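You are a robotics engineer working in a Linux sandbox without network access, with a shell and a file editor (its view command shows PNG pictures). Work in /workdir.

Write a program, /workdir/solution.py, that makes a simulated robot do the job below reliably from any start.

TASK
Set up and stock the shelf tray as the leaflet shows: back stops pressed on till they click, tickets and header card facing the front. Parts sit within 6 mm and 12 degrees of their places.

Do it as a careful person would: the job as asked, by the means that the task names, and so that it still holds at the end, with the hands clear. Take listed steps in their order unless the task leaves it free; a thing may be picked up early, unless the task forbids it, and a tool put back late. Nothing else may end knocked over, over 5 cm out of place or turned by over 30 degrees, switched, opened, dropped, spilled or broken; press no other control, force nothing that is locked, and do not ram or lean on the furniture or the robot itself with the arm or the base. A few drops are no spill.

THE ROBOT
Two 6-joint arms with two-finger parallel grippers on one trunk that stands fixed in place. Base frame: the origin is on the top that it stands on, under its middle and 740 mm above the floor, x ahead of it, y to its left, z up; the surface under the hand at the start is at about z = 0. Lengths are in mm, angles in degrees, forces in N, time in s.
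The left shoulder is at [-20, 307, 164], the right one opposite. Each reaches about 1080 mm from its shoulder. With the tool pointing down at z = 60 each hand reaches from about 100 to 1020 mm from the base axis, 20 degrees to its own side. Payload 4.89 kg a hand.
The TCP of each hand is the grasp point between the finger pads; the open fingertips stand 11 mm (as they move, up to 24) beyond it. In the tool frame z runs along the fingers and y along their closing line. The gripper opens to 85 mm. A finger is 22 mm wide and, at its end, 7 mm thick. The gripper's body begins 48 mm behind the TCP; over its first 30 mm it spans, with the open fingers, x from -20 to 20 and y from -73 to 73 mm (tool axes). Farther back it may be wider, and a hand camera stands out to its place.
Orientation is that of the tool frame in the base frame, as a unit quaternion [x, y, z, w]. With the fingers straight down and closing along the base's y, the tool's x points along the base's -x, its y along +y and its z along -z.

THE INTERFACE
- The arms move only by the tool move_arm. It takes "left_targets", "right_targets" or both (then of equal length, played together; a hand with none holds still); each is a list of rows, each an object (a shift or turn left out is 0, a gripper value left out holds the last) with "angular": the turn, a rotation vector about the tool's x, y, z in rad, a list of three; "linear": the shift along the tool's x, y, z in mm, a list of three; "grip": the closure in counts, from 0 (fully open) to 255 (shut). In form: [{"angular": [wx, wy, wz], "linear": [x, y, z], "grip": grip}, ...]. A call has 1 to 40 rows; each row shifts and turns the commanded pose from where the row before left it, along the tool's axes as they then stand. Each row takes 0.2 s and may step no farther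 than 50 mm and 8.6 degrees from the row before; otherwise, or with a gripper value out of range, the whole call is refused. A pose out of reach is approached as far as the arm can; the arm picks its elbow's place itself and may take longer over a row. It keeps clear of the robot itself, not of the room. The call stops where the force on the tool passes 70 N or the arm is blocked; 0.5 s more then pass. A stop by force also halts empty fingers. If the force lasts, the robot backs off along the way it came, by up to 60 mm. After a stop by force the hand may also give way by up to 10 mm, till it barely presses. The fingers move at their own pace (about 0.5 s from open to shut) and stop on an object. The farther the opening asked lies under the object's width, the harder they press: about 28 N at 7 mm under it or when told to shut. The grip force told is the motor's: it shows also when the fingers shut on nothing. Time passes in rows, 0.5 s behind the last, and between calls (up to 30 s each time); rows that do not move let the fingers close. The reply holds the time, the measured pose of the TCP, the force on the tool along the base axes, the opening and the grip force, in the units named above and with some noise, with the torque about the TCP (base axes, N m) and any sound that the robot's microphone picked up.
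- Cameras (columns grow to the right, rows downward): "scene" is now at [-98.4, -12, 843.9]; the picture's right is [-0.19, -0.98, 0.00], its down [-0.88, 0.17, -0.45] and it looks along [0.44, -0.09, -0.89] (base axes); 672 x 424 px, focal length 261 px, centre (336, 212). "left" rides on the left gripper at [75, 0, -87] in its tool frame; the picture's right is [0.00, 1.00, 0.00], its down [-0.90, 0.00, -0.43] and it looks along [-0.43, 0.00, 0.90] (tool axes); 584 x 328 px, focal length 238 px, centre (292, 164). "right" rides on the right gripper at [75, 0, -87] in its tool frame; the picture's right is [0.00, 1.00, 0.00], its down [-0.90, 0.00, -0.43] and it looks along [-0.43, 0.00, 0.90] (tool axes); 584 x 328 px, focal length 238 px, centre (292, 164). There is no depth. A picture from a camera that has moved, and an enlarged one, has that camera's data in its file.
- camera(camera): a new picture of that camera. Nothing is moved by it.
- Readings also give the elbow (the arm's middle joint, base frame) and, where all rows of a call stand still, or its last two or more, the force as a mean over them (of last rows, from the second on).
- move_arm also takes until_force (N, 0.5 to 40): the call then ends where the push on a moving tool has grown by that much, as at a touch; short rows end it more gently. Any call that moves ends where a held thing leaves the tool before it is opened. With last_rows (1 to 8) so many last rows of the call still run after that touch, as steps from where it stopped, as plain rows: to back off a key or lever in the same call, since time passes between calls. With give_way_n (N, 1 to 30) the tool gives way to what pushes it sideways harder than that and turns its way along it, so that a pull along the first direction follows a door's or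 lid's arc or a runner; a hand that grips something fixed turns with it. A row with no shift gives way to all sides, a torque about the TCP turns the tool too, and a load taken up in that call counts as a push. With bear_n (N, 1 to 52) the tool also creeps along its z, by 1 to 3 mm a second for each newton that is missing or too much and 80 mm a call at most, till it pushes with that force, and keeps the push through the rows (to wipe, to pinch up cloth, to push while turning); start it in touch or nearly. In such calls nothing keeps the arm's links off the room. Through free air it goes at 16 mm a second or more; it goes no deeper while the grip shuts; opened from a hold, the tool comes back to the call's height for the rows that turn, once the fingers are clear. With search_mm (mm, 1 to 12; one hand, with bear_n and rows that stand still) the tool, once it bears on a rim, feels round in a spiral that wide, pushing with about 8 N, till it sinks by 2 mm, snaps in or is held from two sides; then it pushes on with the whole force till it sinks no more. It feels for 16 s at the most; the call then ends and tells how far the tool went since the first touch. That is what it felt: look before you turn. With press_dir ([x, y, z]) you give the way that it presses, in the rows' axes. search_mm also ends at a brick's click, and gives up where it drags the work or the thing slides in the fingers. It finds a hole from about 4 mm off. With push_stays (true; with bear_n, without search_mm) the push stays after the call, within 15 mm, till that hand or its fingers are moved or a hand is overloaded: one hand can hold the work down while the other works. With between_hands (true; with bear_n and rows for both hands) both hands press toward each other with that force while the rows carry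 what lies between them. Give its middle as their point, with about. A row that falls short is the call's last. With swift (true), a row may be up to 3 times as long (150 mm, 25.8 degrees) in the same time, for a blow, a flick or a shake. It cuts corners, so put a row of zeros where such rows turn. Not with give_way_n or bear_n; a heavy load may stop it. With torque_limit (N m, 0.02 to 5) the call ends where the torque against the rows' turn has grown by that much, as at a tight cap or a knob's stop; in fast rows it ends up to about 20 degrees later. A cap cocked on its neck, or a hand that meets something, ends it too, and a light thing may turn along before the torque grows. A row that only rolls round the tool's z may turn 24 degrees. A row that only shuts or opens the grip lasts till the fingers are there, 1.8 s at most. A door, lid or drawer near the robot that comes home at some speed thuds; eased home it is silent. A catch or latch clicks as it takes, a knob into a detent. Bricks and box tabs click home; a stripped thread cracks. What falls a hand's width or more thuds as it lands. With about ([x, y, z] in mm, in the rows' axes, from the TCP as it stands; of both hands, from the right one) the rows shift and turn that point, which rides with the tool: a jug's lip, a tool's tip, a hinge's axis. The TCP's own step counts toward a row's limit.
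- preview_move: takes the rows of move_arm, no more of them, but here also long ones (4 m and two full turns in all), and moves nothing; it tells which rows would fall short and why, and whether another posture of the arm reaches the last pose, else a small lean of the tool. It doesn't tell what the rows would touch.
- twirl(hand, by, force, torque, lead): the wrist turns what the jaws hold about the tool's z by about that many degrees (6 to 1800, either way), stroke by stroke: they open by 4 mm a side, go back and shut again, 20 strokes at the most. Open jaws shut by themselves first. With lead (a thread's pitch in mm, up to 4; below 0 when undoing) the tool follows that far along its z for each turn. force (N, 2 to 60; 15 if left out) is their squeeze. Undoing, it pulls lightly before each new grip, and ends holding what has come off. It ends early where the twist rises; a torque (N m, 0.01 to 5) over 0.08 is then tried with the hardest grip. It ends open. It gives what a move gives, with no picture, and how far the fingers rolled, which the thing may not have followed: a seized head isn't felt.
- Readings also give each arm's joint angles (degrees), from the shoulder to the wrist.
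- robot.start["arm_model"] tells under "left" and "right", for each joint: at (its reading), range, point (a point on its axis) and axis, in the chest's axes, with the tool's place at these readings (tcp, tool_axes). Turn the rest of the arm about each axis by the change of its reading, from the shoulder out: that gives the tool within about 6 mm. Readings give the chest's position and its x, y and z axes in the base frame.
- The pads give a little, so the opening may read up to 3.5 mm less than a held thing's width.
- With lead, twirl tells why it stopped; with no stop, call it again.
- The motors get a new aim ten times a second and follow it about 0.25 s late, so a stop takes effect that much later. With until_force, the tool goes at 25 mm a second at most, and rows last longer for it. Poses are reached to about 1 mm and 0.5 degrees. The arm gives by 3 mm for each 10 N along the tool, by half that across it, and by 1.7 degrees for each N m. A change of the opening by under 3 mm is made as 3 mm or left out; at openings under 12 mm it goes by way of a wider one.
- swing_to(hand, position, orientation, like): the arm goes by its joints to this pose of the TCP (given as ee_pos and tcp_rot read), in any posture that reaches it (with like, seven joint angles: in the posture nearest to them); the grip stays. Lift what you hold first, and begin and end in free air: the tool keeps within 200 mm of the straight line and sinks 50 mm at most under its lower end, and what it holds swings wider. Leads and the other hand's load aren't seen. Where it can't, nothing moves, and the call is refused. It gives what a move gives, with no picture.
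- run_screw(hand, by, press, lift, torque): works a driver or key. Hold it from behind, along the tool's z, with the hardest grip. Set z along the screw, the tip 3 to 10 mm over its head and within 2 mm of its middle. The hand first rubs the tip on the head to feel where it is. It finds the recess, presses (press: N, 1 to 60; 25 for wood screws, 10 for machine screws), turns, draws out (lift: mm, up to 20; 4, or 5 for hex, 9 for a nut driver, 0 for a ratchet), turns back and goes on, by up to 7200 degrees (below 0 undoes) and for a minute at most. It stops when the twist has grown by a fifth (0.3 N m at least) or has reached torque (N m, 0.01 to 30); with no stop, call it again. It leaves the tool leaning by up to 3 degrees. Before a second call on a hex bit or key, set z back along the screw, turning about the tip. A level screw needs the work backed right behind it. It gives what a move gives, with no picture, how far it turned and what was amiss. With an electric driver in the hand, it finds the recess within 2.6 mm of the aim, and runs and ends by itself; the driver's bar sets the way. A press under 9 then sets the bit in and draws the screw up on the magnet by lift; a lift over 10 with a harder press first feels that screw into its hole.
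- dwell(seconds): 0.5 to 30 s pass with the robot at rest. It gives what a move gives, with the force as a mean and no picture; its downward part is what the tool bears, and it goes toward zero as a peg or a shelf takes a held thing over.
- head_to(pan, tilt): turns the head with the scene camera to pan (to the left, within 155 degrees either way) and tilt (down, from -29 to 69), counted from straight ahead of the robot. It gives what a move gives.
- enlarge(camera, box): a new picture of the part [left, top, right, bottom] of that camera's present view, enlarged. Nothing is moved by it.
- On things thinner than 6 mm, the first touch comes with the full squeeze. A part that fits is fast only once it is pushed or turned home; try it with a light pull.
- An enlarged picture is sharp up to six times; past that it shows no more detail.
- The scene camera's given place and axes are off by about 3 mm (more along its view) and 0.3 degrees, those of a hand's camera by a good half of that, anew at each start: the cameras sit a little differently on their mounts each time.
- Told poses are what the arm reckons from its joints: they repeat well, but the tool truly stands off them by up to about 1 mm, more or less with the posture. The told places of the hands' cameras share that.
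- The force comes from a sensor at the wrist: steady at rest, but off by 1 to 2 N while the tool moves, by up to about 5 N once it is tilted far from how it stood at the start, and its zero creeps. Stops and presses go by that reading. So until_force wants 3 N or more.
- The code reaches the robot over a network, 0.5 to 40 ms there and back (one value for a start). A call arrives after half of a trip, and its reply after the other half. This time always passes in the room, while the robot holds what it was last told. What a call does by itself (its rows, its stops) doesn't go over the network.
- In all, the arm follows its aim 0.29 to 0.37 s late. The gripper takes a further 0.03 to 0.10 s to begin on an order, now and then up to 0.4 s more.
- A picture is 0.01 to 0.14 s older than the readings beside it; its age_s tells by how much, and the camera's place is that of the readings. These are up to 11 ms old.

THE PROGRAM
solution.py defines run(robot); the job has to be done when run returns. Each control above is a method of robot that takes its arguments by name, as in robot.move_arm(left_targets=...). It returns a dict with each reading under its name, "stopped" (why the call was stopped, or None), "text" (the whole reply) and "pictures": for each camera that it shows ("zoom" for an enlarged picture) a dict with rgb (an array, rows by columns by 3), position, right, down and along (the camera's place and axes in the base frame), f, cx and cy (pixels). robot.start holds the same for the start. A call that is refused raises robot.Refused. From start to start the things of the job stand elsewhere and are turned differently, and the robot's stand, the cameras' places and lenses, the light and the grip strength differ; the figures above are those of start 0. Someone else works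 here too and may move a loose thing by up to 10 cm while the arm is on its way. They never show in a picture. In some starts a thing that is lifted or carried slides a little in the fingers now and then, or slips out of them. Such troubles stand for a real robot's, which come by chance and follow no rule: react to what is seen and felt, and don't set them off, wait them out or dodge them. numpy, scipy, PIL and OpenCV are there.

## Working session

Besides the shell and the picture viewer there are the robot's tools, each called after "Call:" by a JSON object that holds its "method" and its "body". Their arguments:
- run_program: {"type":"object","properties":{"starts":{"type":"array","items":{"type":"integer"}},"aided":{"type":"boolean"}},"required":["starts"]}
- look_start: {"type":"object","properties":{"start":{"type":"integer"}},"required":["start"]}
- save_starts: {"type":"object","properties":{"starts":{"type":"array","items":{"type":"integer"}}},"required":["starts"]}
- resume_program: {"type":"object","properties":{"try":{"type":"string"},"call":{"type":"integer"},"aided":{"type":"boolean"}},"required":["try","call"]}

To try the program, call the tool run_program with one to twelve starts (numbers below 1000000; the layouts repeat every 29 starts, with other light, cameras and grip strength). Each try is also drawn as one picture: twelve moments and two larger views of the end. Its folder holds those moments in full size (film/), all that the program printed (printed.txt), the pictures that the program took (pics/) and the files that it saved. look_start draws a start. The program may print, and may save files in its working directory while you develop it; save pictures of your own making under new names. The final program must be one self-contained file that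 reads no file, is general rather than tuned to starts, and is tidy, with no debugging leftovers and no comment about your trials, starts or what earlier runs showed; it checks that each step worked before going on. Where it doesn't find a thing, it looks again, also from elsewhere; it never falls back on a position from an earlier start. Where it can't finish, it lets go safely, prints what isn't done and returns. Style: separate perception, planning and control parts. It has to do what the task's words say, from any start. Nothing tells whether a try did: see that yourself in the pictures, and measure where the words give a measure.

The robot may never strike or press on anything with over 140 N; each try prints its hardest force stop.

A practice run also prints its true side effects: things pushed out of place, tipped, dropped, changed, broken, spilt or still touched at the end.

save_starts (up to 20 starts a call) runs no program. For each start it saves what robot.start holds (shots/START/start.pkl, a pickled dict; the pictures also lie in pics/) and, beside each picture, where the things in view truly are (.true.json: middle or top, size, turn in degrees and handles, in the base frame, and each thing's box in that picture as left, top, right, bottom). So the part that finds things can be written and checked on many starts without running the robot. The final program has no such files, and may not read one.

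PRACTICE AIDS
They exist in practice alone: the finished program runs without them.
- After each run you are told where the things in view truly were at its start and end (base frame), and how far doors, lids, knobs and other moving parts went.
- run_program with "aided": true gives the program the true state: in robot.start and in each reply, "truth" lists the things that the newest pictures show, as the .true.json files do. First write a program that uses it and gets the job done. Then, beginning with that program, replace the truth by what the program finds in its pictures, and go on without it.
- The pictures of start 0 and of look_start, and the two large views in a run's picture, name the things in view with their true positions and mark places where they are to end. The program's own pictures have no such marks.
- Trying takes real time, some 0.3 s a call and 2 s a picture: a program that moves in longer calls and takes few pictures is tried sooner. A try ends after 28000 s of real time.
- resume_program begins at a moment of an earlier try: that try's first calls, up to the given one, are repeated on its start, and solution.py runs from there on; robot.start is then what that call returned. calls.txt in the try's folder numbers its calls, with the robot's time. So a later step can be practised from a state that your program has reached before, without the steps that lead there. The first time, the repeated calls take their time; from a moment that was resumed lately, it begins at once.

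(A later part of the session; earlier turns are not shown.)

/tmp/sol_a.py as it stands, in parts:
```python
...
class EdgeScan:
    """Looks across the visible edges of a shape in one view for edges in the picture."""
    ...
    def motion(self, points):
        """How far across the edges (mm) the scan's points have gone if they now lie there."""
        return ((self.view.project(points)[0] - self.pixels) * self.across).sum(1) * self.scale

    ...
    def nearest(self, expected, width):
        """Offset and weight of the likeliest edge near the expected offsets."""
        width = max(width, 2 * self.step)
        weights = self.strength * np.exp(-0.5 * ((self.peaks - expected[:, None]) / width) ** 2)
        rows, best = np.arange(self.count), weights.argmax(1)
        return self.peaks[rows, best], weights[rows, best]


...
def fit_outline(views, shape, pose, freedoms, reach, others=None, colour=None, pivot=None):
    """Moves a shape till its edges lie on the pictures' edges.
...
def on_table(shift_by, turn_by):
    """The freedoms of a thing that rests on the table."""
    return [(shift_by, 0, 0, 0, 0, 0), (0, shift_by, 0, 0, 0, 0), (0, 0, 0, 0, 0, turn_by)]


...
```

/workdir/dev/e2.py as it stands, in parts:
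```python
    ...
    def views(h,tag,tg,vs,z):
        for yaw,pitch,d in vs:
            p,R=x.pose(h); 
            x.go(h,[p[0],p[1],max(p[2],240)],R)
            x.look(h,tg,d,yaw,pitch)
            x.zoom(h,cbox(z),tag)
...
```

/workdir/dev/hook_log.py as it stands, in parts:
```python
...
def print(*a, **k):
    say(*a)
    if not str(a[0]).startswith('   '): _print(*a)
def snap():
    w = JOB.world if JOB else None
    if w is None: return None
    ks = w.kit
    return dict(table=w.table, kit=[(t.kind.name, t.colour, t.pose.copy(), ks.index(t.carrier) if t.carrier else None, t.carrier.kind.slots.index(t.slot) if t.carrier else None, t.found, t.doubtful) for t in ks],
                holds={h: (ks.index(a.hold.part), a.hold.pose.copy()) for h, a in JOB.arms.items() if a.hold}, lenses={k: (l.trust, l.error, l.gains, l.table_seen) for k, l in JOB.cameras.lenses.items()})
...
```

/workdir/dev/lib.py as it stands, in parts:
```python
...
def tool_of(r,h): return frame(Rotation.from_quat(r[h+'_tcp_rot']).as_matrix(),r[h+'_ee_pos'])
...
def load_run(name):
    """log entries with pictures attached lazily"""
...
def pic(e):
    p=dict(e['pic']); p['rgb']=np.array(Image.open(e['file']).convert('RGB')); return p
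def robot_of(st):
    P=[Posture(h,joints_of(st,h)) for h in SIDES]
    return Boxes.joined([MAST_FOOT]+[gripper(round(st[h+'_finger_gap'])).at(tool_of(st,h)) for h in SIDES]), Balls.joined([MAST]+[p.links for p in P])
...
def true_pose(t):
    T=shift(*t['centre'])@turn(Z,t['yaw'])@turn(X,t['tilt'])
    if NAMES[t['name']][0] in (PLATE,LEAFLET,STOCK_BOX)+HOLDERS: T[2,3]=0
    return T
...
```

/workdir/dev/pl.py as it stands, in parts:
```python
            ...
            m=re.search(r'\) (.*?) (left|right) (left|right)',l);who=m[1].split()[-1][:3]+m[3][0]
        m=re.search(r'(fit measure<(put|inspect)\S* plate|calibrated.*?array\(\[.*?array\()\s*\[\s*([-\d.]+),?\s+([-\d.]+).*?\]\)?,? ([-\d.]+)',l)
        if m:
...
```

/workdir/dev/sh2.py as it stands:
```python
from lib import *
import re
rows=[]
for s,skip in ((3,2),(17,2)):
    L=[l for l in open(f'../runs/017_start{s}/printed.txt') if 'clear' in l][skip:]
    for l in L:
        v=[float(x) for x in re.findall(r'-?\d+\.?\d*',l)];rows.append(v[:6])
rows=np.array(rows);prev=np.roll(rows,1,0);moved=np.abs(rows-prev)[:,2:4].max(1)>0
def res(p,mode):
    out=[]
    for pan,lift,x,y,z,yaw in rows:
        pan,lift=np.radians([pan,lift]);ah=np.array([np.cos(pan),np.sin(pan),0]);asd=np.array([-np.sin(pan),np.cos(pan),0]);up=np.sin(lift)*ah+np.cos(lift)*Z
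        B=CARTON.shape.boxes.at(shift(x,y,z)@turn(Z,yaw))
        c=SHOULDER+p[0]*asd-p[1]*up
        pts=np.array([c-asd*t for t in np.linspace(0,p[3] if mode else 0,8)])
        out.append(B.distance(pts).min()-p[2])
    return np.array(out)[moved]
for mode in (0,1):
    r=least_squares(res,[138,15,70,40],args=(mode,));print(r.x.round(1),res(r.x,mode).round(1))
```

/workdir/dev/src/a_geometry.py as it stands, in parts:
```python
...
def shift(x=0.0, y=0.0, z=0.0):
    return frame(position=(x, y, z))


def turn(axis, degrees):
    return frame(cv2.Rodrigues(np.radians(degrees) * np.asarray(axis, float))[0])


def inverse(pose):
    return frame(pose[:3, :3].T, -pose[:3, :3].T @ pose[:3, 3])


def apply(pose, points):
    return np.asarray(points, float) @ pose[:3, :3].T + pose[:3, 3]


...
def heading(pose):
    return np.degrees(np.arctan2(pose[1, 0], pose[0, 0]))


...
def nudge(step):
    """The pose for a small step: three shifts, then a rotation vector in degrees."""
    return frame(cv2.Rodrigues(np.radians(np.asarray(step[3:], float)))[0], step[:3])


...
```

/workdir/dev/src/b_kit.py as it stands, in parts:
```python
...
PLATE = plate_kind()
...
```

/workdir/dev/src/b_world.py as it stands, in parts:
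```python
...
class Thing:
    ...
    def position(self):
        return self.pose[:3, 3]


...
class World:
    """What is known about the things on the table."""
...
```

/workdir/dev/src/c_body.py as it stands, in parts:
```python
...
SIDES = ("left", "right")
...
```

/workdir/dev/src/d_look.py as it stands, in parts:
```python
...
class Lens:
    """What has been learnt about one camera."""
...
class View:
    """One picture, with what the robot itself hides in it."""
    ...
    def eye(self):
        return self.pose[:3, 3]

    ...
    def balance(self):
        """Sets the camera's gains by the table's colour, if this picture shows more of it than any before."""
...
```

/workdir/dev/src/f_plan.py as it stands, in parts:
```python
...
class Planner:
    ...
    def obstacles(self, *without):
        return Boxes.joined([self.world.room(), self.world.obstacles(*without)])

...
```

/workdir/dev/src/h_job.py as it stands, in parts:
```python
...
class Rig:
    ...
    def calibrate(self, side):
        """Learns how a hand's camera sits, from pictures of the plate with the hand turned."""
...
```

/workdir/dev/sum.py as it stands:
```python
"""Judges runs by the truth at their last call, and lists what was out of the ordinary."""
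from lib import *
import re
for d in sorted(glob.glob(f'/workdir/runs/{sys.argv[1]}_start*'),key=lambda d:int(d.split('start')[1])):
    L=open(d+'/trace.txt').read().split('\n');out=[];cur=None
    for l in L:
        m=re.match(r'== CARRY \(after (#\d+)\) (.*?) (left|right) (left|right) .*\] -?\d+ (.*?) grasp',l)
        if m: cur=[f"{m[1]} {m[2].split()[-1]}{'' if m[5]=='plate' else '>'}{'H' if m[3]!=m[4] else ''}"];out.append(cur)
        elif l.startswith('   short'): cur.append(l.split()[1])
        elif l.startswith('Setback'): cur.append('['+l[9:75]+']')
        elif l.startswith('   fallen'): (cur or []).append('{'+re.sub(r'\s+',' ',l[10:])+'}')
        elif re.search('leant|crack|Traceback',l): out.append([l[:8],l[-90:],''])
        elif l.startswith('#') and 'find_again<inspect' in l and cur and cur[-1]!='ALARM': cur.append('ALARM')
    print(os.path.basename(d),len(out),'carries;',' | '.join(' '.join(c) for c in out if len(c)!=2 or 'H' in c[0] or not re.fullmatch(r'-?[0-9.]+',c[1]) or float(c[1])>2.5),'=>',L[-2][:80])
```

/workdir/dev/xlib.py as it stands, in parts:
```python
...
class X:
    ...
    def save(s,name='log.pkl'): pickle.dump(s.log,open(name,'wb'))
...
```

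Call:
{"method": "run_program", "body": {"starts": [8], "aided": true}}

```text
start 8: the program ran to its end; ended at 330 s after 116 calls; force stops 0; side effects: st fence is still touched; picture: runs/026_start8/film.png
truly, at the start (base frame, mm): shelf tray plate middle [267.0, 193.0, 18.0], turned -30.0 degrees; lane divider middle [418.0, 403.0, 36.0], turned 2.0 degrees; lane divider middle [416.0, 437.0, 36.0], turned 2.0 degrees; lane divider middle [415.0, 471.0, 36.0], turned 2.0 degrees; lane divider middle [413.0, 505.0, 36.0], turned 2.0 degrees; front fence middle [477.0, 164.0, 26.0], turned -86.0 degrees; header card middle [477.0, -136.0, 73.0], turned -80.0 degrees; mini liner carton middle [56.0, 104.0, 44.0], turned 90.0 degrees; purple price ticket middle [276.0, -171.0, 24.0], turned -76.0 degrees; cotton swab carton middle [102.0, -140.0, 44.0], turned 100.0 degrees; green price ticket middle [241.0, -25.0, 24.0], turned -76.0 degrees; fabric plaster carton middle [364.0, -28.0, 44.0], turned 17.0 degrees; red price ticket middle [259.0, -98.0, 24.0], turned -76.0 degrees; back stop middle [192.0, 551.0, 8.0], turned 29.0 degrees; back stop middle [306.0, 569.0, 36.0], turned -55.0 degrees; back stop middle [399.0, 601.0, 36.0], turned -64.0 degrees
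truly, at the end (base frame, mm): shelf tray plate middle [267.0, 193.0, 18.0], turned -30.0 degrees; lane divider middle [418.0, 403.0, 36.0], turned 2.0 degrees; lane divider middle [416.0, 437.0, 36.0], turned 2.0 degrees; lane divider middle [415.0, 471.0, 36.0], turned 2.0 degrees; lane divider middle [413.0, 505.0, 36.0], turned 2.0 degrees; front fence middle [369.0, 217.0, 156.0], turned 155.0 degrees; header card middle [477.0, -136.0, 73.0], turned -80.0 degrees; mini liner carton middle [56.0, 104.0, 44.0], turned 90.0 degrees; purple price ticket middle [276.0, -171.0, 24.0], turned -76.0 degrees; cotton swab carton middle [102.0, -140.0, 44.0], turned 100.0 degrees; green price ticket middle [241.0, -25.0, 24.0], turned -76.0 degrees; fabric plaster carton middle [364.0, -28.0, 44.0], turned 17.0 degrees; red price ticket middle [259.0, -98.0, 24.0], turned -76.0 degrees; back stop middle [192.0, 551.0, 8.0], turned 29.0 degrees; back stop middle [306.0, 569.0, 36.0], turned -55.0 degrees; back stop middle [399.0, 601.0, 36.0], turned -64.0 degrees
0 180 0 True tip 215.3 [ 0.8 -0.2  0.2] ight hand): the force on the tool changed by as mu
0 125 0 True tip 205.3 [ 1.5 -0.5 -0.2] ight hand): the force on the tool changed by as mu
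0 110 0 True tip 197.9 [ 0.2  0.1 -1. ] ight hand): the force on the tool changed by as mu
0 100 0 True tip 189.0 [ 0.2 -0.4 -0.2] ight hand): the force on the tool changed by as mu
0 92 0 True tip 179.5 [ 0.4 -0.1 -0.4] ight hand): the force on the tool changed by as mu
0 86 0 True tip 164.7 [ 0.2  0.3 -0.3] ight hand): the force on the tool changed by as mu
0 100 35 True tip 176.0 [ 0.5  0.2 -0.6] ight hand): the force on the tool changed by as mu
0 100 -35 True tip 169.3 [ 0.  -0.1 -0.5] ight hand): the force on the tool changed by as mu
0 180 55 True tip 192.9 [0.2 0.  0.2] ight hand): the force on the tool changed by as mu
0 180 -55 True tip 194.5 [ 0.  -0.2  0.1] ight hand): the force on the tool changed by as mu
-40 180 0 True tip 214.4 [ 1.  -0.5  0.3] ight hand): the force on the tool changed by as mu
-40 125 0 True tip 197.4 [-0.1 -0.5 -0.5] ight hand): the force on the tool changed by as mu
-40 110 0 True tip 179.5 [ 0.2 -0.2 -0.5] ight hand): the force on the tool changed by as mu
-40 100 0 True tip 161.8 [-0.6  0.1  0. ] ight hand): the force on the tool changed by as mu
-40 92 0 False tip 124.7 [ 0.6  0.  -0.1] 
-40 86 0 False tip 123.7 [-0.3 -0.1  0. ] 
-40 100 35 False tip 124.9 [-0.3  0.  -0.8] 
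-40 100 -35 False tip 123.8 [-0.3  0.2 -0.2] 
-40 180 55 True tip 195.8 [-0.3 -0.1  0. ] ight hand): the force on the tool changed by as mu
-40 180 -55 True tip 208.5 [-0.1  0.  -0.2] ight hand): the force on the tool changed by as mu
```

```bash
cd /workdir/dev; cat >> sh2.py <<'E'
print(res([138,5,77,0],0).round(1))
E
python3 sh2.py | cut -c1-400
```

```text
[96.1  5.3 83.2 40. ] [ 0.4 -0.3 -0.2 -0.3 -0.5 -0.3  0.1 -0.1  0.3 -0.  -0.1 -0.4 -0.2 -0.3
  0.1  0.  -0.   0.   0.4  0.1  0.6  0.5  0.2]
[ 80.3   5.3  83.2 -15.8] [ 0.4 -0.3 -0.2 -0.3 -0.5 -0.3  0.1 -0.1  0.3 -0.  -0.1 -0.4 -0.2 -0.3
  0.1  0.  -0.   0.   0.4  0.1  0.6  0.5  0.2]
[5.9 5.2 5.  5.2 5.1 5.2 5.1 5.2 5.2 5.4 5.1 4.8 4.8 4.4 4.9 4.7 4.6 4.7
 5.5 5.5 5.8 5.9 5.9]
```

```bash
cd /workdir/dev; cat >> sh2.py <<'E'
print(res([131,5.3,83.2,0],0).round(1))
E
python3 sh2.py | tail -2| cut -c1-400; grep -n "SHOULDER\]\|\.ROOT\|\.BEYOND\|\.FOREARM\|\.WRIST\|\.hull\|\.links" src/*.py | cut -c1-150
```

```text
[-1.9 -2.6 -2.8 -2.6 -2.7 -2.6 -2.6 -2.6 -2.5 -2.4 -2.7 -3.  -2.8 -3.1
 -2.7 -2.9 -2.9 -2.9 -2.2 -2.3 -1.9 -1.9 -2. ]
src/c_body.py:98:        self.links = Balls((SHOULDER + self.SPHERES.centres @ steps) * (1, -1 if side == "left" else 1, 1),
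src/c_body.py:100:        self.hull = Balls(self.links.centres, self.HULL_RADII)
src/f_plan.py:7:    links, hand = posture.links, hand.at(posture.tool)
src/f_plan.py:8:    root = links[posture.ROOT]
src/f_plan.py:9:    return min(hand.clearance(obstacles, margin + 30) - margin, posture.hull[posture.BEYOND].clearance(obstacles) - 8,
src/f_plan.py:10:               root.clearance(links[posture.WRIST]) - 30, root.clearance(hand) - 15,
src/f_plan.py:11:               links[posture.FOREARM].clearance(hand) - 15, TRUNK.clearance(hand) - 18, TRUNK.clearance(posture.hull) - 8)
src/f_plan.py:17:    return min(neighbour.hull.clearance(posture.hull), neighbour.hull.clearance(hand),
src/f_plan.py:18:               posture.hull.clearance(far_hand), hand.clearance(far_hand, 60) - 10) - 15
src/f_plan.py:88:            return upright(posture.side, pan).links[Posture.SHOULDER].clearance(obstacles)
src/f_plan.py:206:                    and postures[0][0].hull.clearance(postures[1][0].hull) > 25
src/f_plan.py:256:            rests = [rest for rest in carry.put.rests if rest.links[Posture.SHOULDER].clearance(obstacles) > 2]
src/g_control.py:152:                    Balls.joined([MAST] + [arm.posture.links for arm in arms]))
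```

```bash
cd /workdir/dev; grep -n -m1 -B6 "Setback" ../runs/024_start27/trace.txt | cut -c1-330; python3 sum.py 024 | tail -1 | cut -c880-1800; grep -E "fit measure<(take_aim|inspect)|calibrated" ../runs/024_start27/trace.txt | sed -E 's/<put<carry_out//; s/   fit measure<//' | cut -c1-110 | head -40
```

```text
97-   fit measure<measure_round<size_up<pick<carry_out divider holder [284.7 266.2   0. ] 178.65 moved [1.2 2. ] -0.8 sup 0.30 364 [0.47 0.22 0.29]
98-   fit measure<size_up<pick<carry_out back stop [199.3 378.1  36. ] 76.41 moved [ 0.2 -0.2] -1.9 sup 0.58 170 [0.11 0.26 0.38]
99-   presence size_up<pick<carry_out back stop 1.00/0.41
100-#88 t270 r feel<grip<pick<carry_out [199.5, 377.4, 85.9] F[-0.3, -0.5, 0.4] T[0.08, -0.03, 0.02] g20.3/0.0  
101-#89 t271 r set_gap<take_hold<grip<pick<carry_out [199.4, 377.4, 85.8] F[-0.6, -0.5, 0.1] T[0.05, -0.06, 0.02] g8.1/32.8  
102-#90 t273 r move_by<pick<carry_out [199.7, 377.4, 116.4] F[-0.6, -0.6, -0.2] T[0.08, -0.07, -0.01] g8.1/32.8  
103:Setback: the right arm didn't get through: it fell short.
cket> 11.4 -0.3 11.5 11.4 -0.2 | #713 ticket 8.1 -4.6 7.8 7.9 7.8 -0.1 | #745 ticket 8.0 0.2 7.9 7.5 7.6 7.5 7.6 7.4 7.7 7.4 7.1 0.0 7.5 7.3 7.4 7.4 7.3 4.1 7.5 7.6 7.5 7.6 7.7 7.4 7.3 [the red ticket didn't go into its place.] => Not in place: red ticket, header card
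   calibrated 4 (array([ 2.18,  0.9 , -1.72, -0.06, -0.22,  0.49]), array([226.7, -11. ,   0. ]), np.float64(-
   calibrated 4 (array([ 4.76, -1.14, -0.73, -0.45, -0.82,  1.22]), array([228.4, -11.3,   0. ]), np.float64(-
take_aim plate [225.5  -9.8   0. ] -156.94 moved [ 2.1 -2.5] 0.8 sup 0.75 931 [0.13 0.14 0.11]
take_aim plate [226.2 -10.3   0. ] -156.86 moved [-0.1 -0.4] 0.1 sup 0.74 1082 [0.12 0.12 0.09]
take_aim plate [227.3 -10.5   0. ] -157.55 moved [-0.8  0. ] -0.6 sup 0.68 966 [0.15 0.18 0.13]
inspect plate [226.2 -10.4   0. ] -156.84 moved [ 1.6 -1.3] 0.8 sup 0.72 2837 [0.1  0.09 0.07]
inspect plate [227.   -9.2   0. ] -157.78 moved [-1.3 -0.8] -0.9 sup 0.69 2824 [0.1  0.1  0.07]
take_aim plate [226.4  -9.3   0. ] -156.89 moved [ 0.6 -0.1] 0.9 sup 0.79 1113 [0.11 0.1  0.07]
take_aim plate [226.7  -9.8   0. ] -156.83 moved [-0.5 -0.1] 0.0 sup 0.75 1016 [0.12 0.11 0.07]
take_aim plate [227.2 -10.6   0. ] -156.83 moved [-0.6  0.7] 0.0 sup 0.75 920 [0.13 0.11 0.08]
take_aim plate [227.5 -11.9   0. ] -157.03 moved [-3.2  4.1] -0.1 sup 0.70 647 [0.21 0.13 0.09]
take_aim divider holder [287.8 271.1   0. ] 178.65 moved [ 1.3 -0.2] -0.0 sup 0.46 518 [0.28 0.18 0.21]
take_aim plate [227.6 -11.5   0. ] -156.9 moved [-0.7  1. ] -0.0 sup 0.72 869 [0.14 0.11 0.08]
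inspect plate [226.7 -10.6   0. ] -156.82 moved [-0.2 -0. ] 0.0 sup 0.73 2345 [0.11 0.1  0.07]
inspect plate [225.9  -9.5   0. ] -157.84 moved [ 0.3 -1.4] -1.0 sup 0.71 2330 [0.12 0.1  0.07]
take_aim plate [225.   -6.1   0. ] -157.83 moved [3.5 0.6] -0.0 sup 0.62 720 [0.15 0.14 0.11]
take_aim plate [224.8  -6.2   0. ] -158.09 moved [-0.1 -0.8] -0.1 sup 0.65 752 [0.14 0.14 0.11]
inspect plate [226.2 -10.6   0. ] -156.91 moved [0.2 2.2] 1.0 sup 0.76 1981 [0.11 0.1  0.07]
inspect plate [226.   -9.1   0. ] -157.87 moved [-0.4 -1.4] -1.0 sup 0.68 1979 [0.12 0.11 0.08]
take_aim plate [227.   -9.3   0. ] -157.81 moved [-0.9  0.5] 0.1 sup 0.73 556 [0.21 0.24 0.17]
take_aim plate [225.4  -4.9   0. ] -157.99 moved [-0.8 -4.3] -0.1 sup 0.69 618 [0.17 0.19 0.15]
take_aim plate [226.2  -7.1   0. ] -157.81 moved [0.1 2.3] 0.2 sup 0.69 642 [0.21 0.17 0.13]
inspect plate [226.1 -10.8   0. ] -156.88 moved [0.8 2.1] 1.0 sup 0.75 1520 [0.13 0.11 0.08]
inspect plate [226.5  -8.7   0. ] -157.82 moved [-1.3 -1.8] -0.9 sup 0.69 1518 [0.15 0.12 0.08]
take_aim plate [228.2  -9.8   0. ] -157.67 moved [ 4.2 -3.2] -0.1 sup 0.65 607 [0.35 0.19 0.12]
take_aim plate [225.5 -10.7   0. ] -156.92 moved [-0.7 -0.7] 0.3 sup 0.69 601 [0.3  0.18 0.12]
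take_aim plate [224.5 -10.7   0. ] -156.97 moved [ 1.3 -0.6] -0.1 sup 0.70 264 [0.22 0.25 0.17]
take_aim ticket holder [ 198.1 -299.7    0. ] 79.79 moved [-0.7 -0. ] 0.1 sup 0.47 334 [0.23 0.46 0.18]
take_aim plate [231.2 -13.8   0. ] -158.41 moved [-0.3 -3.2] -1.1 sup 0.65 355 [0.31 0.19 0.13]
take_aim plate [231.5 -13.5   0. ] -158.43 moved [-0.5 -0.1] -0.1 sup 0.69 336 [0.3  0.19 0.13]
take_aim ticket holder [ 193.5 -306.3    0. ] 78.5 moved [-3.9 -0.2] 0.1 sup 0.52 182 [0.24 0.39 0.21]
take_aim plate [231.1 -13.6   0. ] -158.5 moved [-0.7 -4.3] -1.2 sup 0.65 353 [0.31 0.19 0.13]
take_aim plate [231.2 -13.5   0. ] -158.44 moved [-0. -0.] -0.0 sup 0.69 339 [0.29 0.18 0.12]
```

```bash
cd /workdir/dev; cat xlib.py | head -40; cat > /tmp/c.py <<'E'
import sys; sys.path.insert(0,'/workdir/dev')
from lib import *
R=load_run(sys.argv[1])
E=[e for e in R['pics'] if 'calibrate' in e['tag']]
for e in E:
    t=next(t for t in e['truth'] if t['name']=='shelf tray plate')
    v=View(pic(e),Lens(),*robot_of(e['state']));v.balance()
    T=true_pose(t);f=fit_outline([v],PLATE.shape,T,on_table(7,1.5),9)
    tool=tool_of(e['state'],e['side']);d=inverse(tool)@f.pose-inverse(tool)@T
    print(e['n'],e['side'],t['centre'],t['yaw'],'tool',tool[:3,3].round(),round(heading(tool)),'err(tool axes)',d[:2,3].round(1),round(heading(f.pose)-t['yaw'],2),'sup %.2f'%f.support,f.count)
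E
python3 /tmp/c.py 024_start27
```

```text
import numpy as np, pickle
from scipy.spatial.transform import Rotation as Rot
def Rz(d): return Rot.from_euler('z',d,degrees=True).as_matrix()
def Ry(d): return Rot.from_euler('y',d,degrees=True).as_matrix()
def Rx(d): return Rot.from_euler('x',d,degrees=True).as_matrix()
DOWN=np.diag([-1.,1,-1])
class X:
    def __init__(s,robot):
        s.robot=robot; s.r=robot.start; s.log=[]
    def upd(s,r):
        if 'left_ee_pos' in r: s.r=r
        return r
    def pose(s,h):
        return np.array(s.r[h+'_ee_pos']),Rot.from_quat(s.r[h+'_tcp_rot']).as_matrix()
    def rows(s,h,p,R,step=45,ang=8,grip=None):
        p0,R0=s.pose(h)
        rv=Rot.from_matrix(R0.T@R).as_rotvec()
        n=int(max(1,np.ceil(np.linalg.norm(p-p0)/step),np.ceil(np.degrees(np.linalg.norm(rv))/ang)))
        rows=[];Rc=R0
        for i in range(n):
            row={'linear':(Rc.T@((p-p0)/n)).tolist(),'angular':(rv/n).tolist()}
            if grip is not None: row['grip']=grip
            rows.append(row);Rc=Rc@Rot.from_rotvec(rv/n).as_matrix()
        return rows
    def go(s,h,p,R,step=45,ang=8,grip=None,hold=1,**kw):
        p=np.array(p,float)
        rows=s.rows(h,p,R,step,ang,grip)+[{}]*hold
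        r=s.upd(s.robot.move_arm(**{h+'_targets':rows},**kw))
        p1,R1=s.pose(h)
        print('go',h,np.round(p,1),'err',np.round(p1-p,2),np.round(np.degrees(Rot.from_matrix(R1@R.T).as_rotvec()),2),'F',r[h+'_force'],'gap',r[h+'_finger_gap'],r['stopped'],r[h+'_joint angles'])
        return r
    def grip(s,h,g):
        r=s.upd(s.robot.move_arm(**{h+'_targets':[{'grip':int(g)}]}))
        print('grip',g,r[h+'_finger_gap'],r[h+'_grasp_force'],r[h+'_force'])
        return r
    def keep(s,p,cam,tag):
        s.log.append(dict(pic=p,cam=cam,tag=tag,state={k:v for k,v in s.r.items() if k not in('pictures','text')}))
        return p
    def shot(s,cam,tag=''):
        return s.keep(s.robot.camera(camera=cam)['pictures'][cam],cam,tag)
38 left [228.0, -12.0, 18.0] -156.0 tool [153. -16. 231.] -180 err(tool axes) [2.8 0.7] -0.46 sup 0.70 1526
40 left [228.0, -12.0, 18.0] -156.0 tool [305. -15. 230.] 0 err(tool axes) [-0.  -1.7] -0.4 sup 0.74 1604
42 left [228.0, -12.0, 18.0] -156.0 tool [229.  14. 130.] 90 err(tool axes) [ 2.6 -1.9] -1.06 sup 0.61 1383
44 left [228.0, -12.0, 18.0] -156.0 tool [228. -43. 130.] -90 err(tool axes) [-0.3 -0.3] -0.34 sup 0.66 1423
47 right [228.0, -12.0, 18.0] -156.0 tool [151. -11. 230.] -180 err(tool axes) [3.4 1.4] -0.22 sup 0.65 1527
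49 right [228.0, -12.0, 18.0] -156.0 tool [303. -11. 230.] 0 err(tool axes) [ 1.1 -1.1] -0.38 sup 0.72 1598
51 right [228.0, -12.0, 18.0] -156.0 tool [227. -40. 130.] -90 err(tool axes) [-0.1 -2.7] -0.33 sup 0.62 1377
53 right [228.0, -12.0, 18.0] -156.0 tool [227.  18. 130.] 90 err(tool axes) [ 1.1 -0.2] -0.33 sup 0.62 1419
```

```bash
cd /workdir/dev; cat > /tmp/c2.py <<'E'
import sys; sys.path.insert(0,'/workdir/dev')
from lib import *
R=load_run(sys.argv[1])
def world_from(snap):
    w=World(snap['table'])
    for t,(k,c,T,car,sl,f,d) in zip(w.kit,snap['kit']):
        t.colour,t.pose,t.found=c,T,f
    return w
for side in SIDES:
    E=[e for e in R['pics'] if 'calibrate' in e['tag'] and e['side']==side]
    w=world_from(E[0]['world']);V=[]
    for e in E:
        v=View(pic(e),Lens(),*robot_of(e['state']));v.balance();V.append(v)
    print(side,'start',w.plate.position.round(1),round(heading(w.plate.pose),2))
    r=calibrate(V,w.plate.pose,w.obstacles(w.plate));print(r[0].round(2),r[1][:3,3].round(1),round(heading(r[1]),2))
    ims=[]
    for v,e in zip(V,E):
        f=fit_outline([v],PLATE.shape,r[1],on_table(2,.5),3,w.obstacles(w.plate));print('  ',(inverse(r[1])@f.pose)[:2,3].round(2),round(heading(inverse(r[1])@f.pose),2),round(f.support,2))
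        im=cv2.resize(pic(e)['rgb'],None,fx=2,fy=2,interpolation=cv2.INTER_CUBIC)
        s=EdgeScan(v,PLATE.shape,r[1],2,w.obstacles(w.plate))
        for q in s.pixels: im[int(q[1]*2+1).__index__()%im.shape[0],int(q[0]*2+1)%im.shape[1]]=(255,0,0)
        ims.append(im[:560,200:960])
Image.fromarray(np.vstack([np.hstack(ims[:2]),np.hstack(ims[2:])])).save('/tmp/t.png')
E
python3 /tmp/c2.py 024_start27; grep -h calibrated ../runs/02[14]_start*/trace.txt | cut -c23-70
```

```text
left start [229.1 -14.7   0. ] -156.27
[ 2.17  0.9  -1.72 -0.06 -0.22  0.47] [226.7 -11.    0. ] -156.92
   [ 0.   -0.35] 0.02 0.76
   [-0.07 -0.4 ] 0.01 0.78
   [0.02 0.14] -0.01 0.78
   [0.03 0.17] 0.03 0.76
right start [226.7 -11.    0. ] -156.94
[ 4.71 -1.13 -0.73 -0.45 -0.81  1.15] [228.4 -11.2   0. ] -157.64
   [ 1.1  -0.84] -0.13 0.73
   [ 1.55 -1.39] -0.04 0.75
   [-0.44  0.54] 0.05 0.62
   [-0.4   0.27] -0.02 0.65
([ 2.18, -0.1 , -3.48,  0.23, -0.14,  0.06]), ar
([ 0.74, -1.92, -3.03, -0.17, -0.03,  0.36]), ar
([ 0.85,  0.14, -2.27, -0.12, -0.07,  0.01]), ar
([ 0.56,  0.34,  0.43,  0.14, -0.01,  0.05]), ar
([-1.32,  0.07, -2.17,  0.14, -0.19,  0.06]), ar
([ 0.89,  1.1 ,  1.43, -0.12,  0.01,  0.06]), ar
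([ 1.13, -1.06,  1.83, -0.29, -0.04,  0.01]), ar
([ 0.82, -0.49, -1.96, -0.05, -0.17, -0.02]), ar
([-0.13, -1.09, -1.52, -0.15,  0.13,  0.06]), ar
([0.54, 0.08, 0.77, 0.05, 0.03, 0.04]), array([ 
([-0.12, -0.54, -0.21, -0.03,  0.12,  0.06]), ar
([-2.27,  0.88,  1.74, -0.12,  0.04, -0.29]), ar
([ 0.12, -1.88, -1.56, -0.04,  0.25, -0.31]), ar
([-1.02,  2.28, -2.59,  0.04,  0.23, -0.3 ]), ar
([ 2.18,  0.9 , -1.72, -0.06, -0.22,  0.49]), ar
([ 4.76, -1.14, -0.73, -0.45, -0.82,  1.22]), ar
([-1.43,  1.45, -1.15, -0.05, -0.08, -0.15]), ar
([ 0.69, -0.12,  0.09, -0.12,  0.2 , -0.07]), ar
([ 0.55,  0.38, -2.14, -0.08,  0.03,  0.06]), ar
([ 1.1 , -0.97,  1.24, -0.17, -0.08,  0.09]), ar
([ 1.49, -1.12,  1.87, -0.28, -0.09,  0.11]), ar
([ 0.28, -0.72, -1.93, -0.07, -0.08, -0.17]), ar
```

View /tmp/t.png

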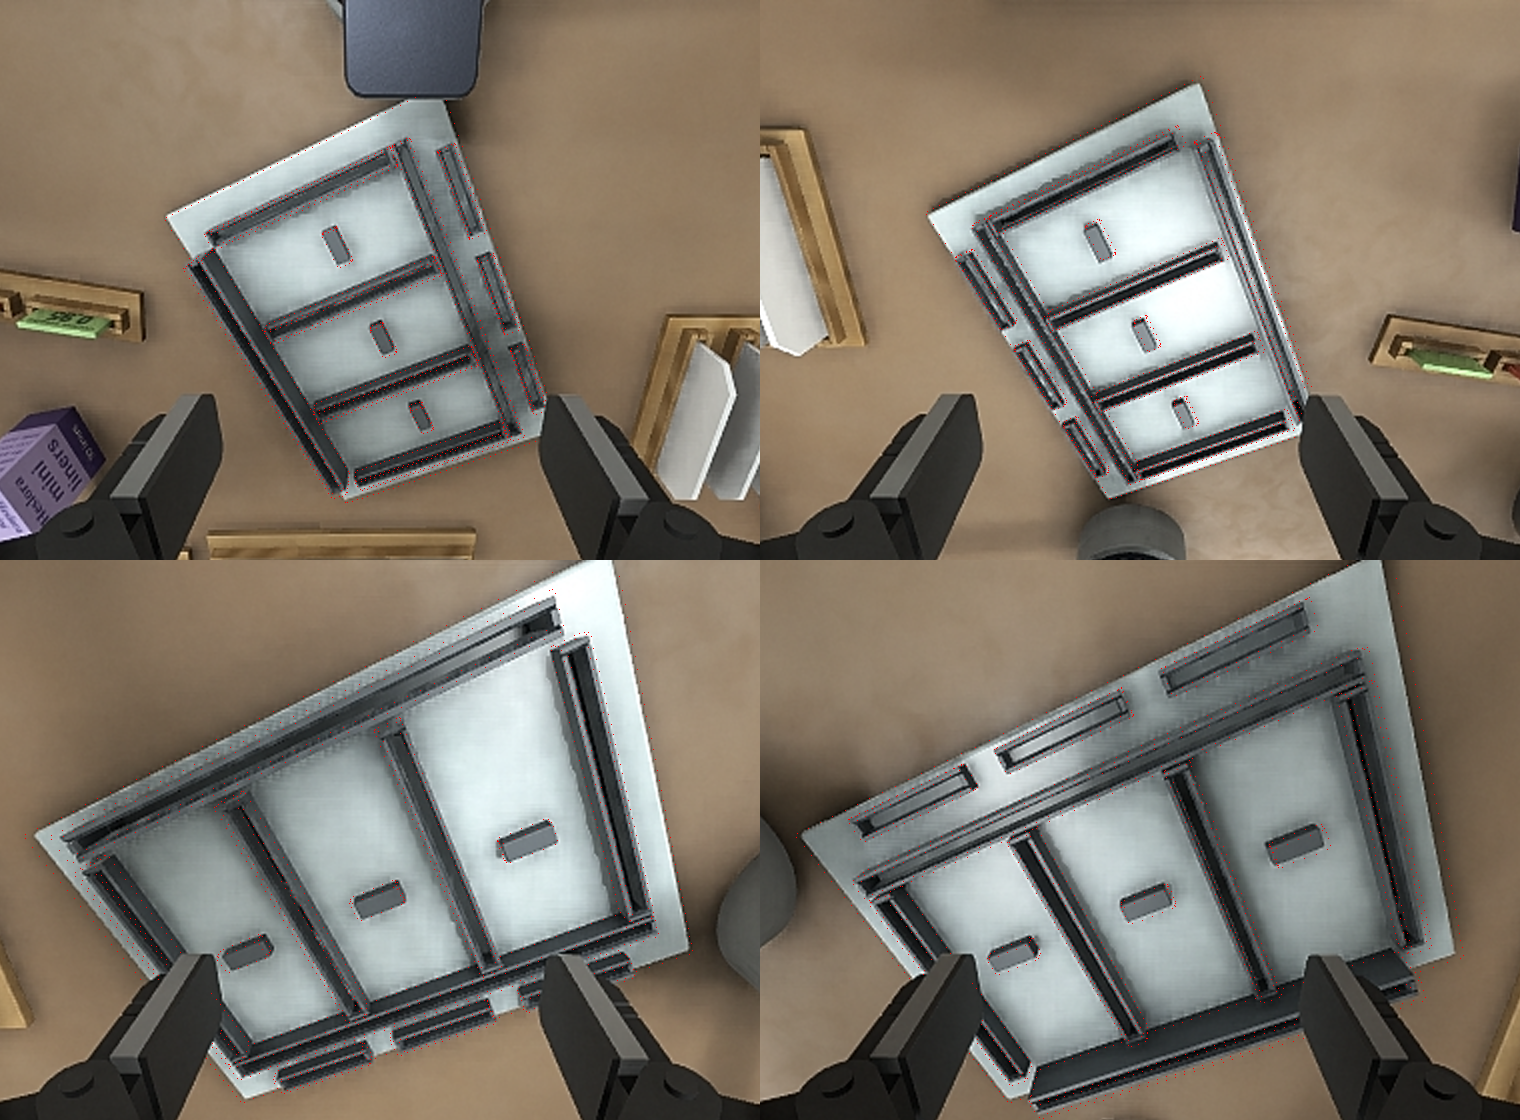

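```bash
cd /workdir/dev; cat > cal.py <<'E'
from lib import *
def world_from(snap):
    w=World(snap['table'])
    for t,(k,c,T,car,sl,f,d) in zip(w.kit,snap['kit']):
        t.colour,t.pose,t.found=c,T,f
    return w
def cases(pattern):
    for d in sorted(glob.glob(f'/workdir/runs/{pattern}')):
        if not os.path.exists(d+'/log.pkl'): continue
        R=load_run(os.path.basename(d));out=[]
        for side in SIDES:
            E=[e for e in R['pics'] if 'calibrate' in e['tag'] and e['side']==side];V=[]
            if not E: continue
            for e in E:
                v=View(pic(e),Lens(),*robot_of(e['state']));v.balance();V.append(v)
            out.append((V,world_from(E[0]['world'])))
        yield os.path.basename(d),out
def calibrate2(views, plate, others):
    spreads = np.array([5, 5, 2, 1.8, 1.8, 1.8, 0.15, 0.15, 0.15] + [0.4] * 2 * len(views))

    def placed(values):
        for view in views:
            view.pose = view.told @ nudge(values[3:9])
        return [shift(*offset) @ plate @ shift(*values[:2]) @ turn(Z, values[2]) for offset in [*values[9:].reshape(-1, 2), (0, 0)]]

    def fits(values, reach):
        return [fit_outline([view], PLATE.shape, pose, on_table(reach, reach / 5), 1.3 * reach, others) for view, pose in zip(views, placed(values))]

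    starts = [np.eye(len(spreads))[5] * depth for depth in (0, -3, 3)]
    values = max(starts, key=lambda values: sum(fit.support for fit in fits(values, 7)))
    for reach in (7.0, 2.5, 1.5):
        marks = []
        for i, fit in enumerate(fits(values, reach)):
            if fit.support > 0.3:
                scan = EdgeScan(views[i], PLATE.shape, fit.pose, 2.0, others)
                offsets, weights = scan.nearest(np.zeros(scan.count), 0.5)
                marks.append((i, scan, offsets, np.sqrt(weights / 12) / np.maximum(scan.scale, 0.4)))
        if len(marks) < 3:
            return None

        def misses(values):
            poses = placed(values)
            return np.concatenate([(scan.motion(apply(poses[i], scan.local)) - offsets) * weights
                                   for i, scan, offsets, weights in marks] + [PW * values / spreads])

        values = least_squares(misses, values, x_scale=spreads, max_nfev=10).x
    global NU; NU=np.abs(values[9:]).max()
    return values[3:9], placed(values)[-1]
PW=1
if __name__=='__main__':
  for name,out in cases(sys.argv[1]):
    for fn in (calibrate,calibrate2):
        res=[];t0=time.time()
        for V,w in out:
            for v in V: v.pose=v.told
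            r=fn(V,w.plate.pose,w.obstacles(w.plate))
            sup=np.mean([fit_outline([v],PLATE.shape,r[1],on_table(1.5,.3),2,w.obstacles(w.plate)).support for v in V]);res.append((r,sup,globals().get('NU',0)))
        d=inverse(res[0][0][1])@res[1][0][1]
        print(name[4:] if fn is calibrate else ' '*7,'dxy',d[:2,3].round(1),'dh %.2f'%heading(d),*['| roll %.2f z %.1f sup %.2f nu %.1f'%(r[0][5],r[0][2],s,nu) for r,s,nu in res],'%.0fs'%(time.time()-t0),flush=True)
E
export OMP_NUM_THREADS=1; (python3 cal.py '021_*' > /tmp/a.txt 2>&1 &  python3 cal.py '024_*' > /tmp/b.txt 2>&1; wait); cat /tmp/a.txt /tmp/b.txt
```

```text
start1 dxy [-0.1 -0.8] dh -0.50 | roll 0.05 z -3.5 sup 0.75 nu 0.0 | roll 0.37 z -3.0 sup 0.79 nu 0.0 5s
        dxy [-0.1 -0.8] dh -0.24 | roll -0.01 z -3.6 sup 0.75 nu 0.2 | roll 0.01 z -3.3 sup 0.79 nu 0.3 7s
start11 dxy [ 0. -0.] dh 0.13 | roll 0.01 z -2.3 sup 0.78 nu 0.3 | roll 0.05 z 0.4 sup 0.69 nu 0.3 4s
        dxy [-0.  0.] dh 0.16 | roll -0.01 z -2.4 sup 0.78 nu 0.2 | roll 0.00 z 0.4 sup 0.69 nu 0.1 5s
start13 dxy [ 0.3 -0.1] dh -0.15 | roll 0.06 z -2.2 sup 0.81 nu 0.1 | roll 0.06 z 1.4 sup 0.71 nu 0.1 4s
        dxy [0.4 0. ] dh -0.19 | roll -0.01 z -2.2 sup 0.82 nu 0.4 | roll 0.01 z 1.4 sup 0.71 nu 0.1 6s
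start7 dxy [-0.3  0.4] dh 0.06 | roll 0.01 z 1.8 sup 0.79 nu 0.1 | roll -0.02 z -2.0 sup 0.81 nu 0.1 4s
        dxy [-0.3  0.4] dh 0.08 | roll -0.01 z 1.6 sup 0.79 nu 0.3 | roll -0.03 z -2.1 sup 0.82 nu 0.2 7s
start9 dxy [ 0.7 -0.4] dh -0.12 | roll 0.06 z -1.5 sup 0.79 nu 0.2 | roll 0.04 z 0.8 sup 0.74 nu 0.2 4s
        dxy [ 0.7 -0.4] dh -0.12 | roll 0.02 z -1.5 sup 0.79 nu 0.2 | roll 0.00 z 0.7 sup 0.75 nu 0.2 6s
start0 dxy [ 0.  -0.4] dh 0.08 | roll 0.05 z -0.2 sup 0.76 nu 0.0 | roll -0.30 z 1.7 sup 0.79 nu 0.0 4s
        dxy [ 0.  -0.4] dh -0.22 | roll 0.02 z -0.2 sup 0.76 nu 0.1 | roll -0.03 z 1.6 sup 0.79 nu 0.2 6s
start16 dxy [-0.3  1.2] dh 0.12 | roll -0.30 z -1.6 sup 0.77 nu 0.2 | roll -0.31 z -2.6 sup 0.74 nu 0.2 4s
        dxy [-0.3  1.2] dh 0.11 | roll -0.00 z -1.5 sup 0.77 nu 0.3 | roll 0.01 z -2.9 sup 0.75 nu 0.4 6s
start27 dxy [-1.5  0.9] dh -0.71 | roll 0.47 z -1.7 sup 0.77 nu 0.4 | roll 1.15 z -0.7 sup 0.69 nu 0.4 4s
        dxy [-0.3  0. ] dh 0.04 | roll -0.03 z -2.0 sup 0.77 nu 0.3 | roll -0.00 z -4.5 sup 0.81 nu 0.3 6s
start3 dxy [-0.2  0.4] dh 0.01 | roll -0.15 z -1.1 sup 0.83 nu 0.3 | roll -0.07 z 0.1 sup 0.77 nu 0.3 4s
        dxy [-0.2  0.7] dh 0.07 | roll -0.02 z -1.2 sup 0.83 nu 0.0 | roll -0.01 z 0.2 sup 0.77 nu 0.4 6s
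start5 dxy [0.5 0.2] dh -0.06 | roll -0.00 z -2.2 sup 0.80 nu 0.4 | roll 0.09 z 1.2 sup 0.72 nu 0.4 4s
        dxy [0.5 0.2] dh 0.08 | roll -0.01 z -2.5 sup 0.81 nu 0.1 | roll 0.01 z 1.0 sup 0.71 nu 0.2 6s
start7 dxy [-0.4  0.4] dh 0.31 | roll 0.11 z 1.9 sup 0.79 nu 0.2 | roll -0.16 z -1.9 sup 0.81 nu 0.2 3s
        dxy [-0.4  0.4] dh 0.06 | roll -0.00 z 1.9 sup 0.79 nu 0.2 | roll -0.04 z -2.1 sup 0.81 nu 0.1 5s
```

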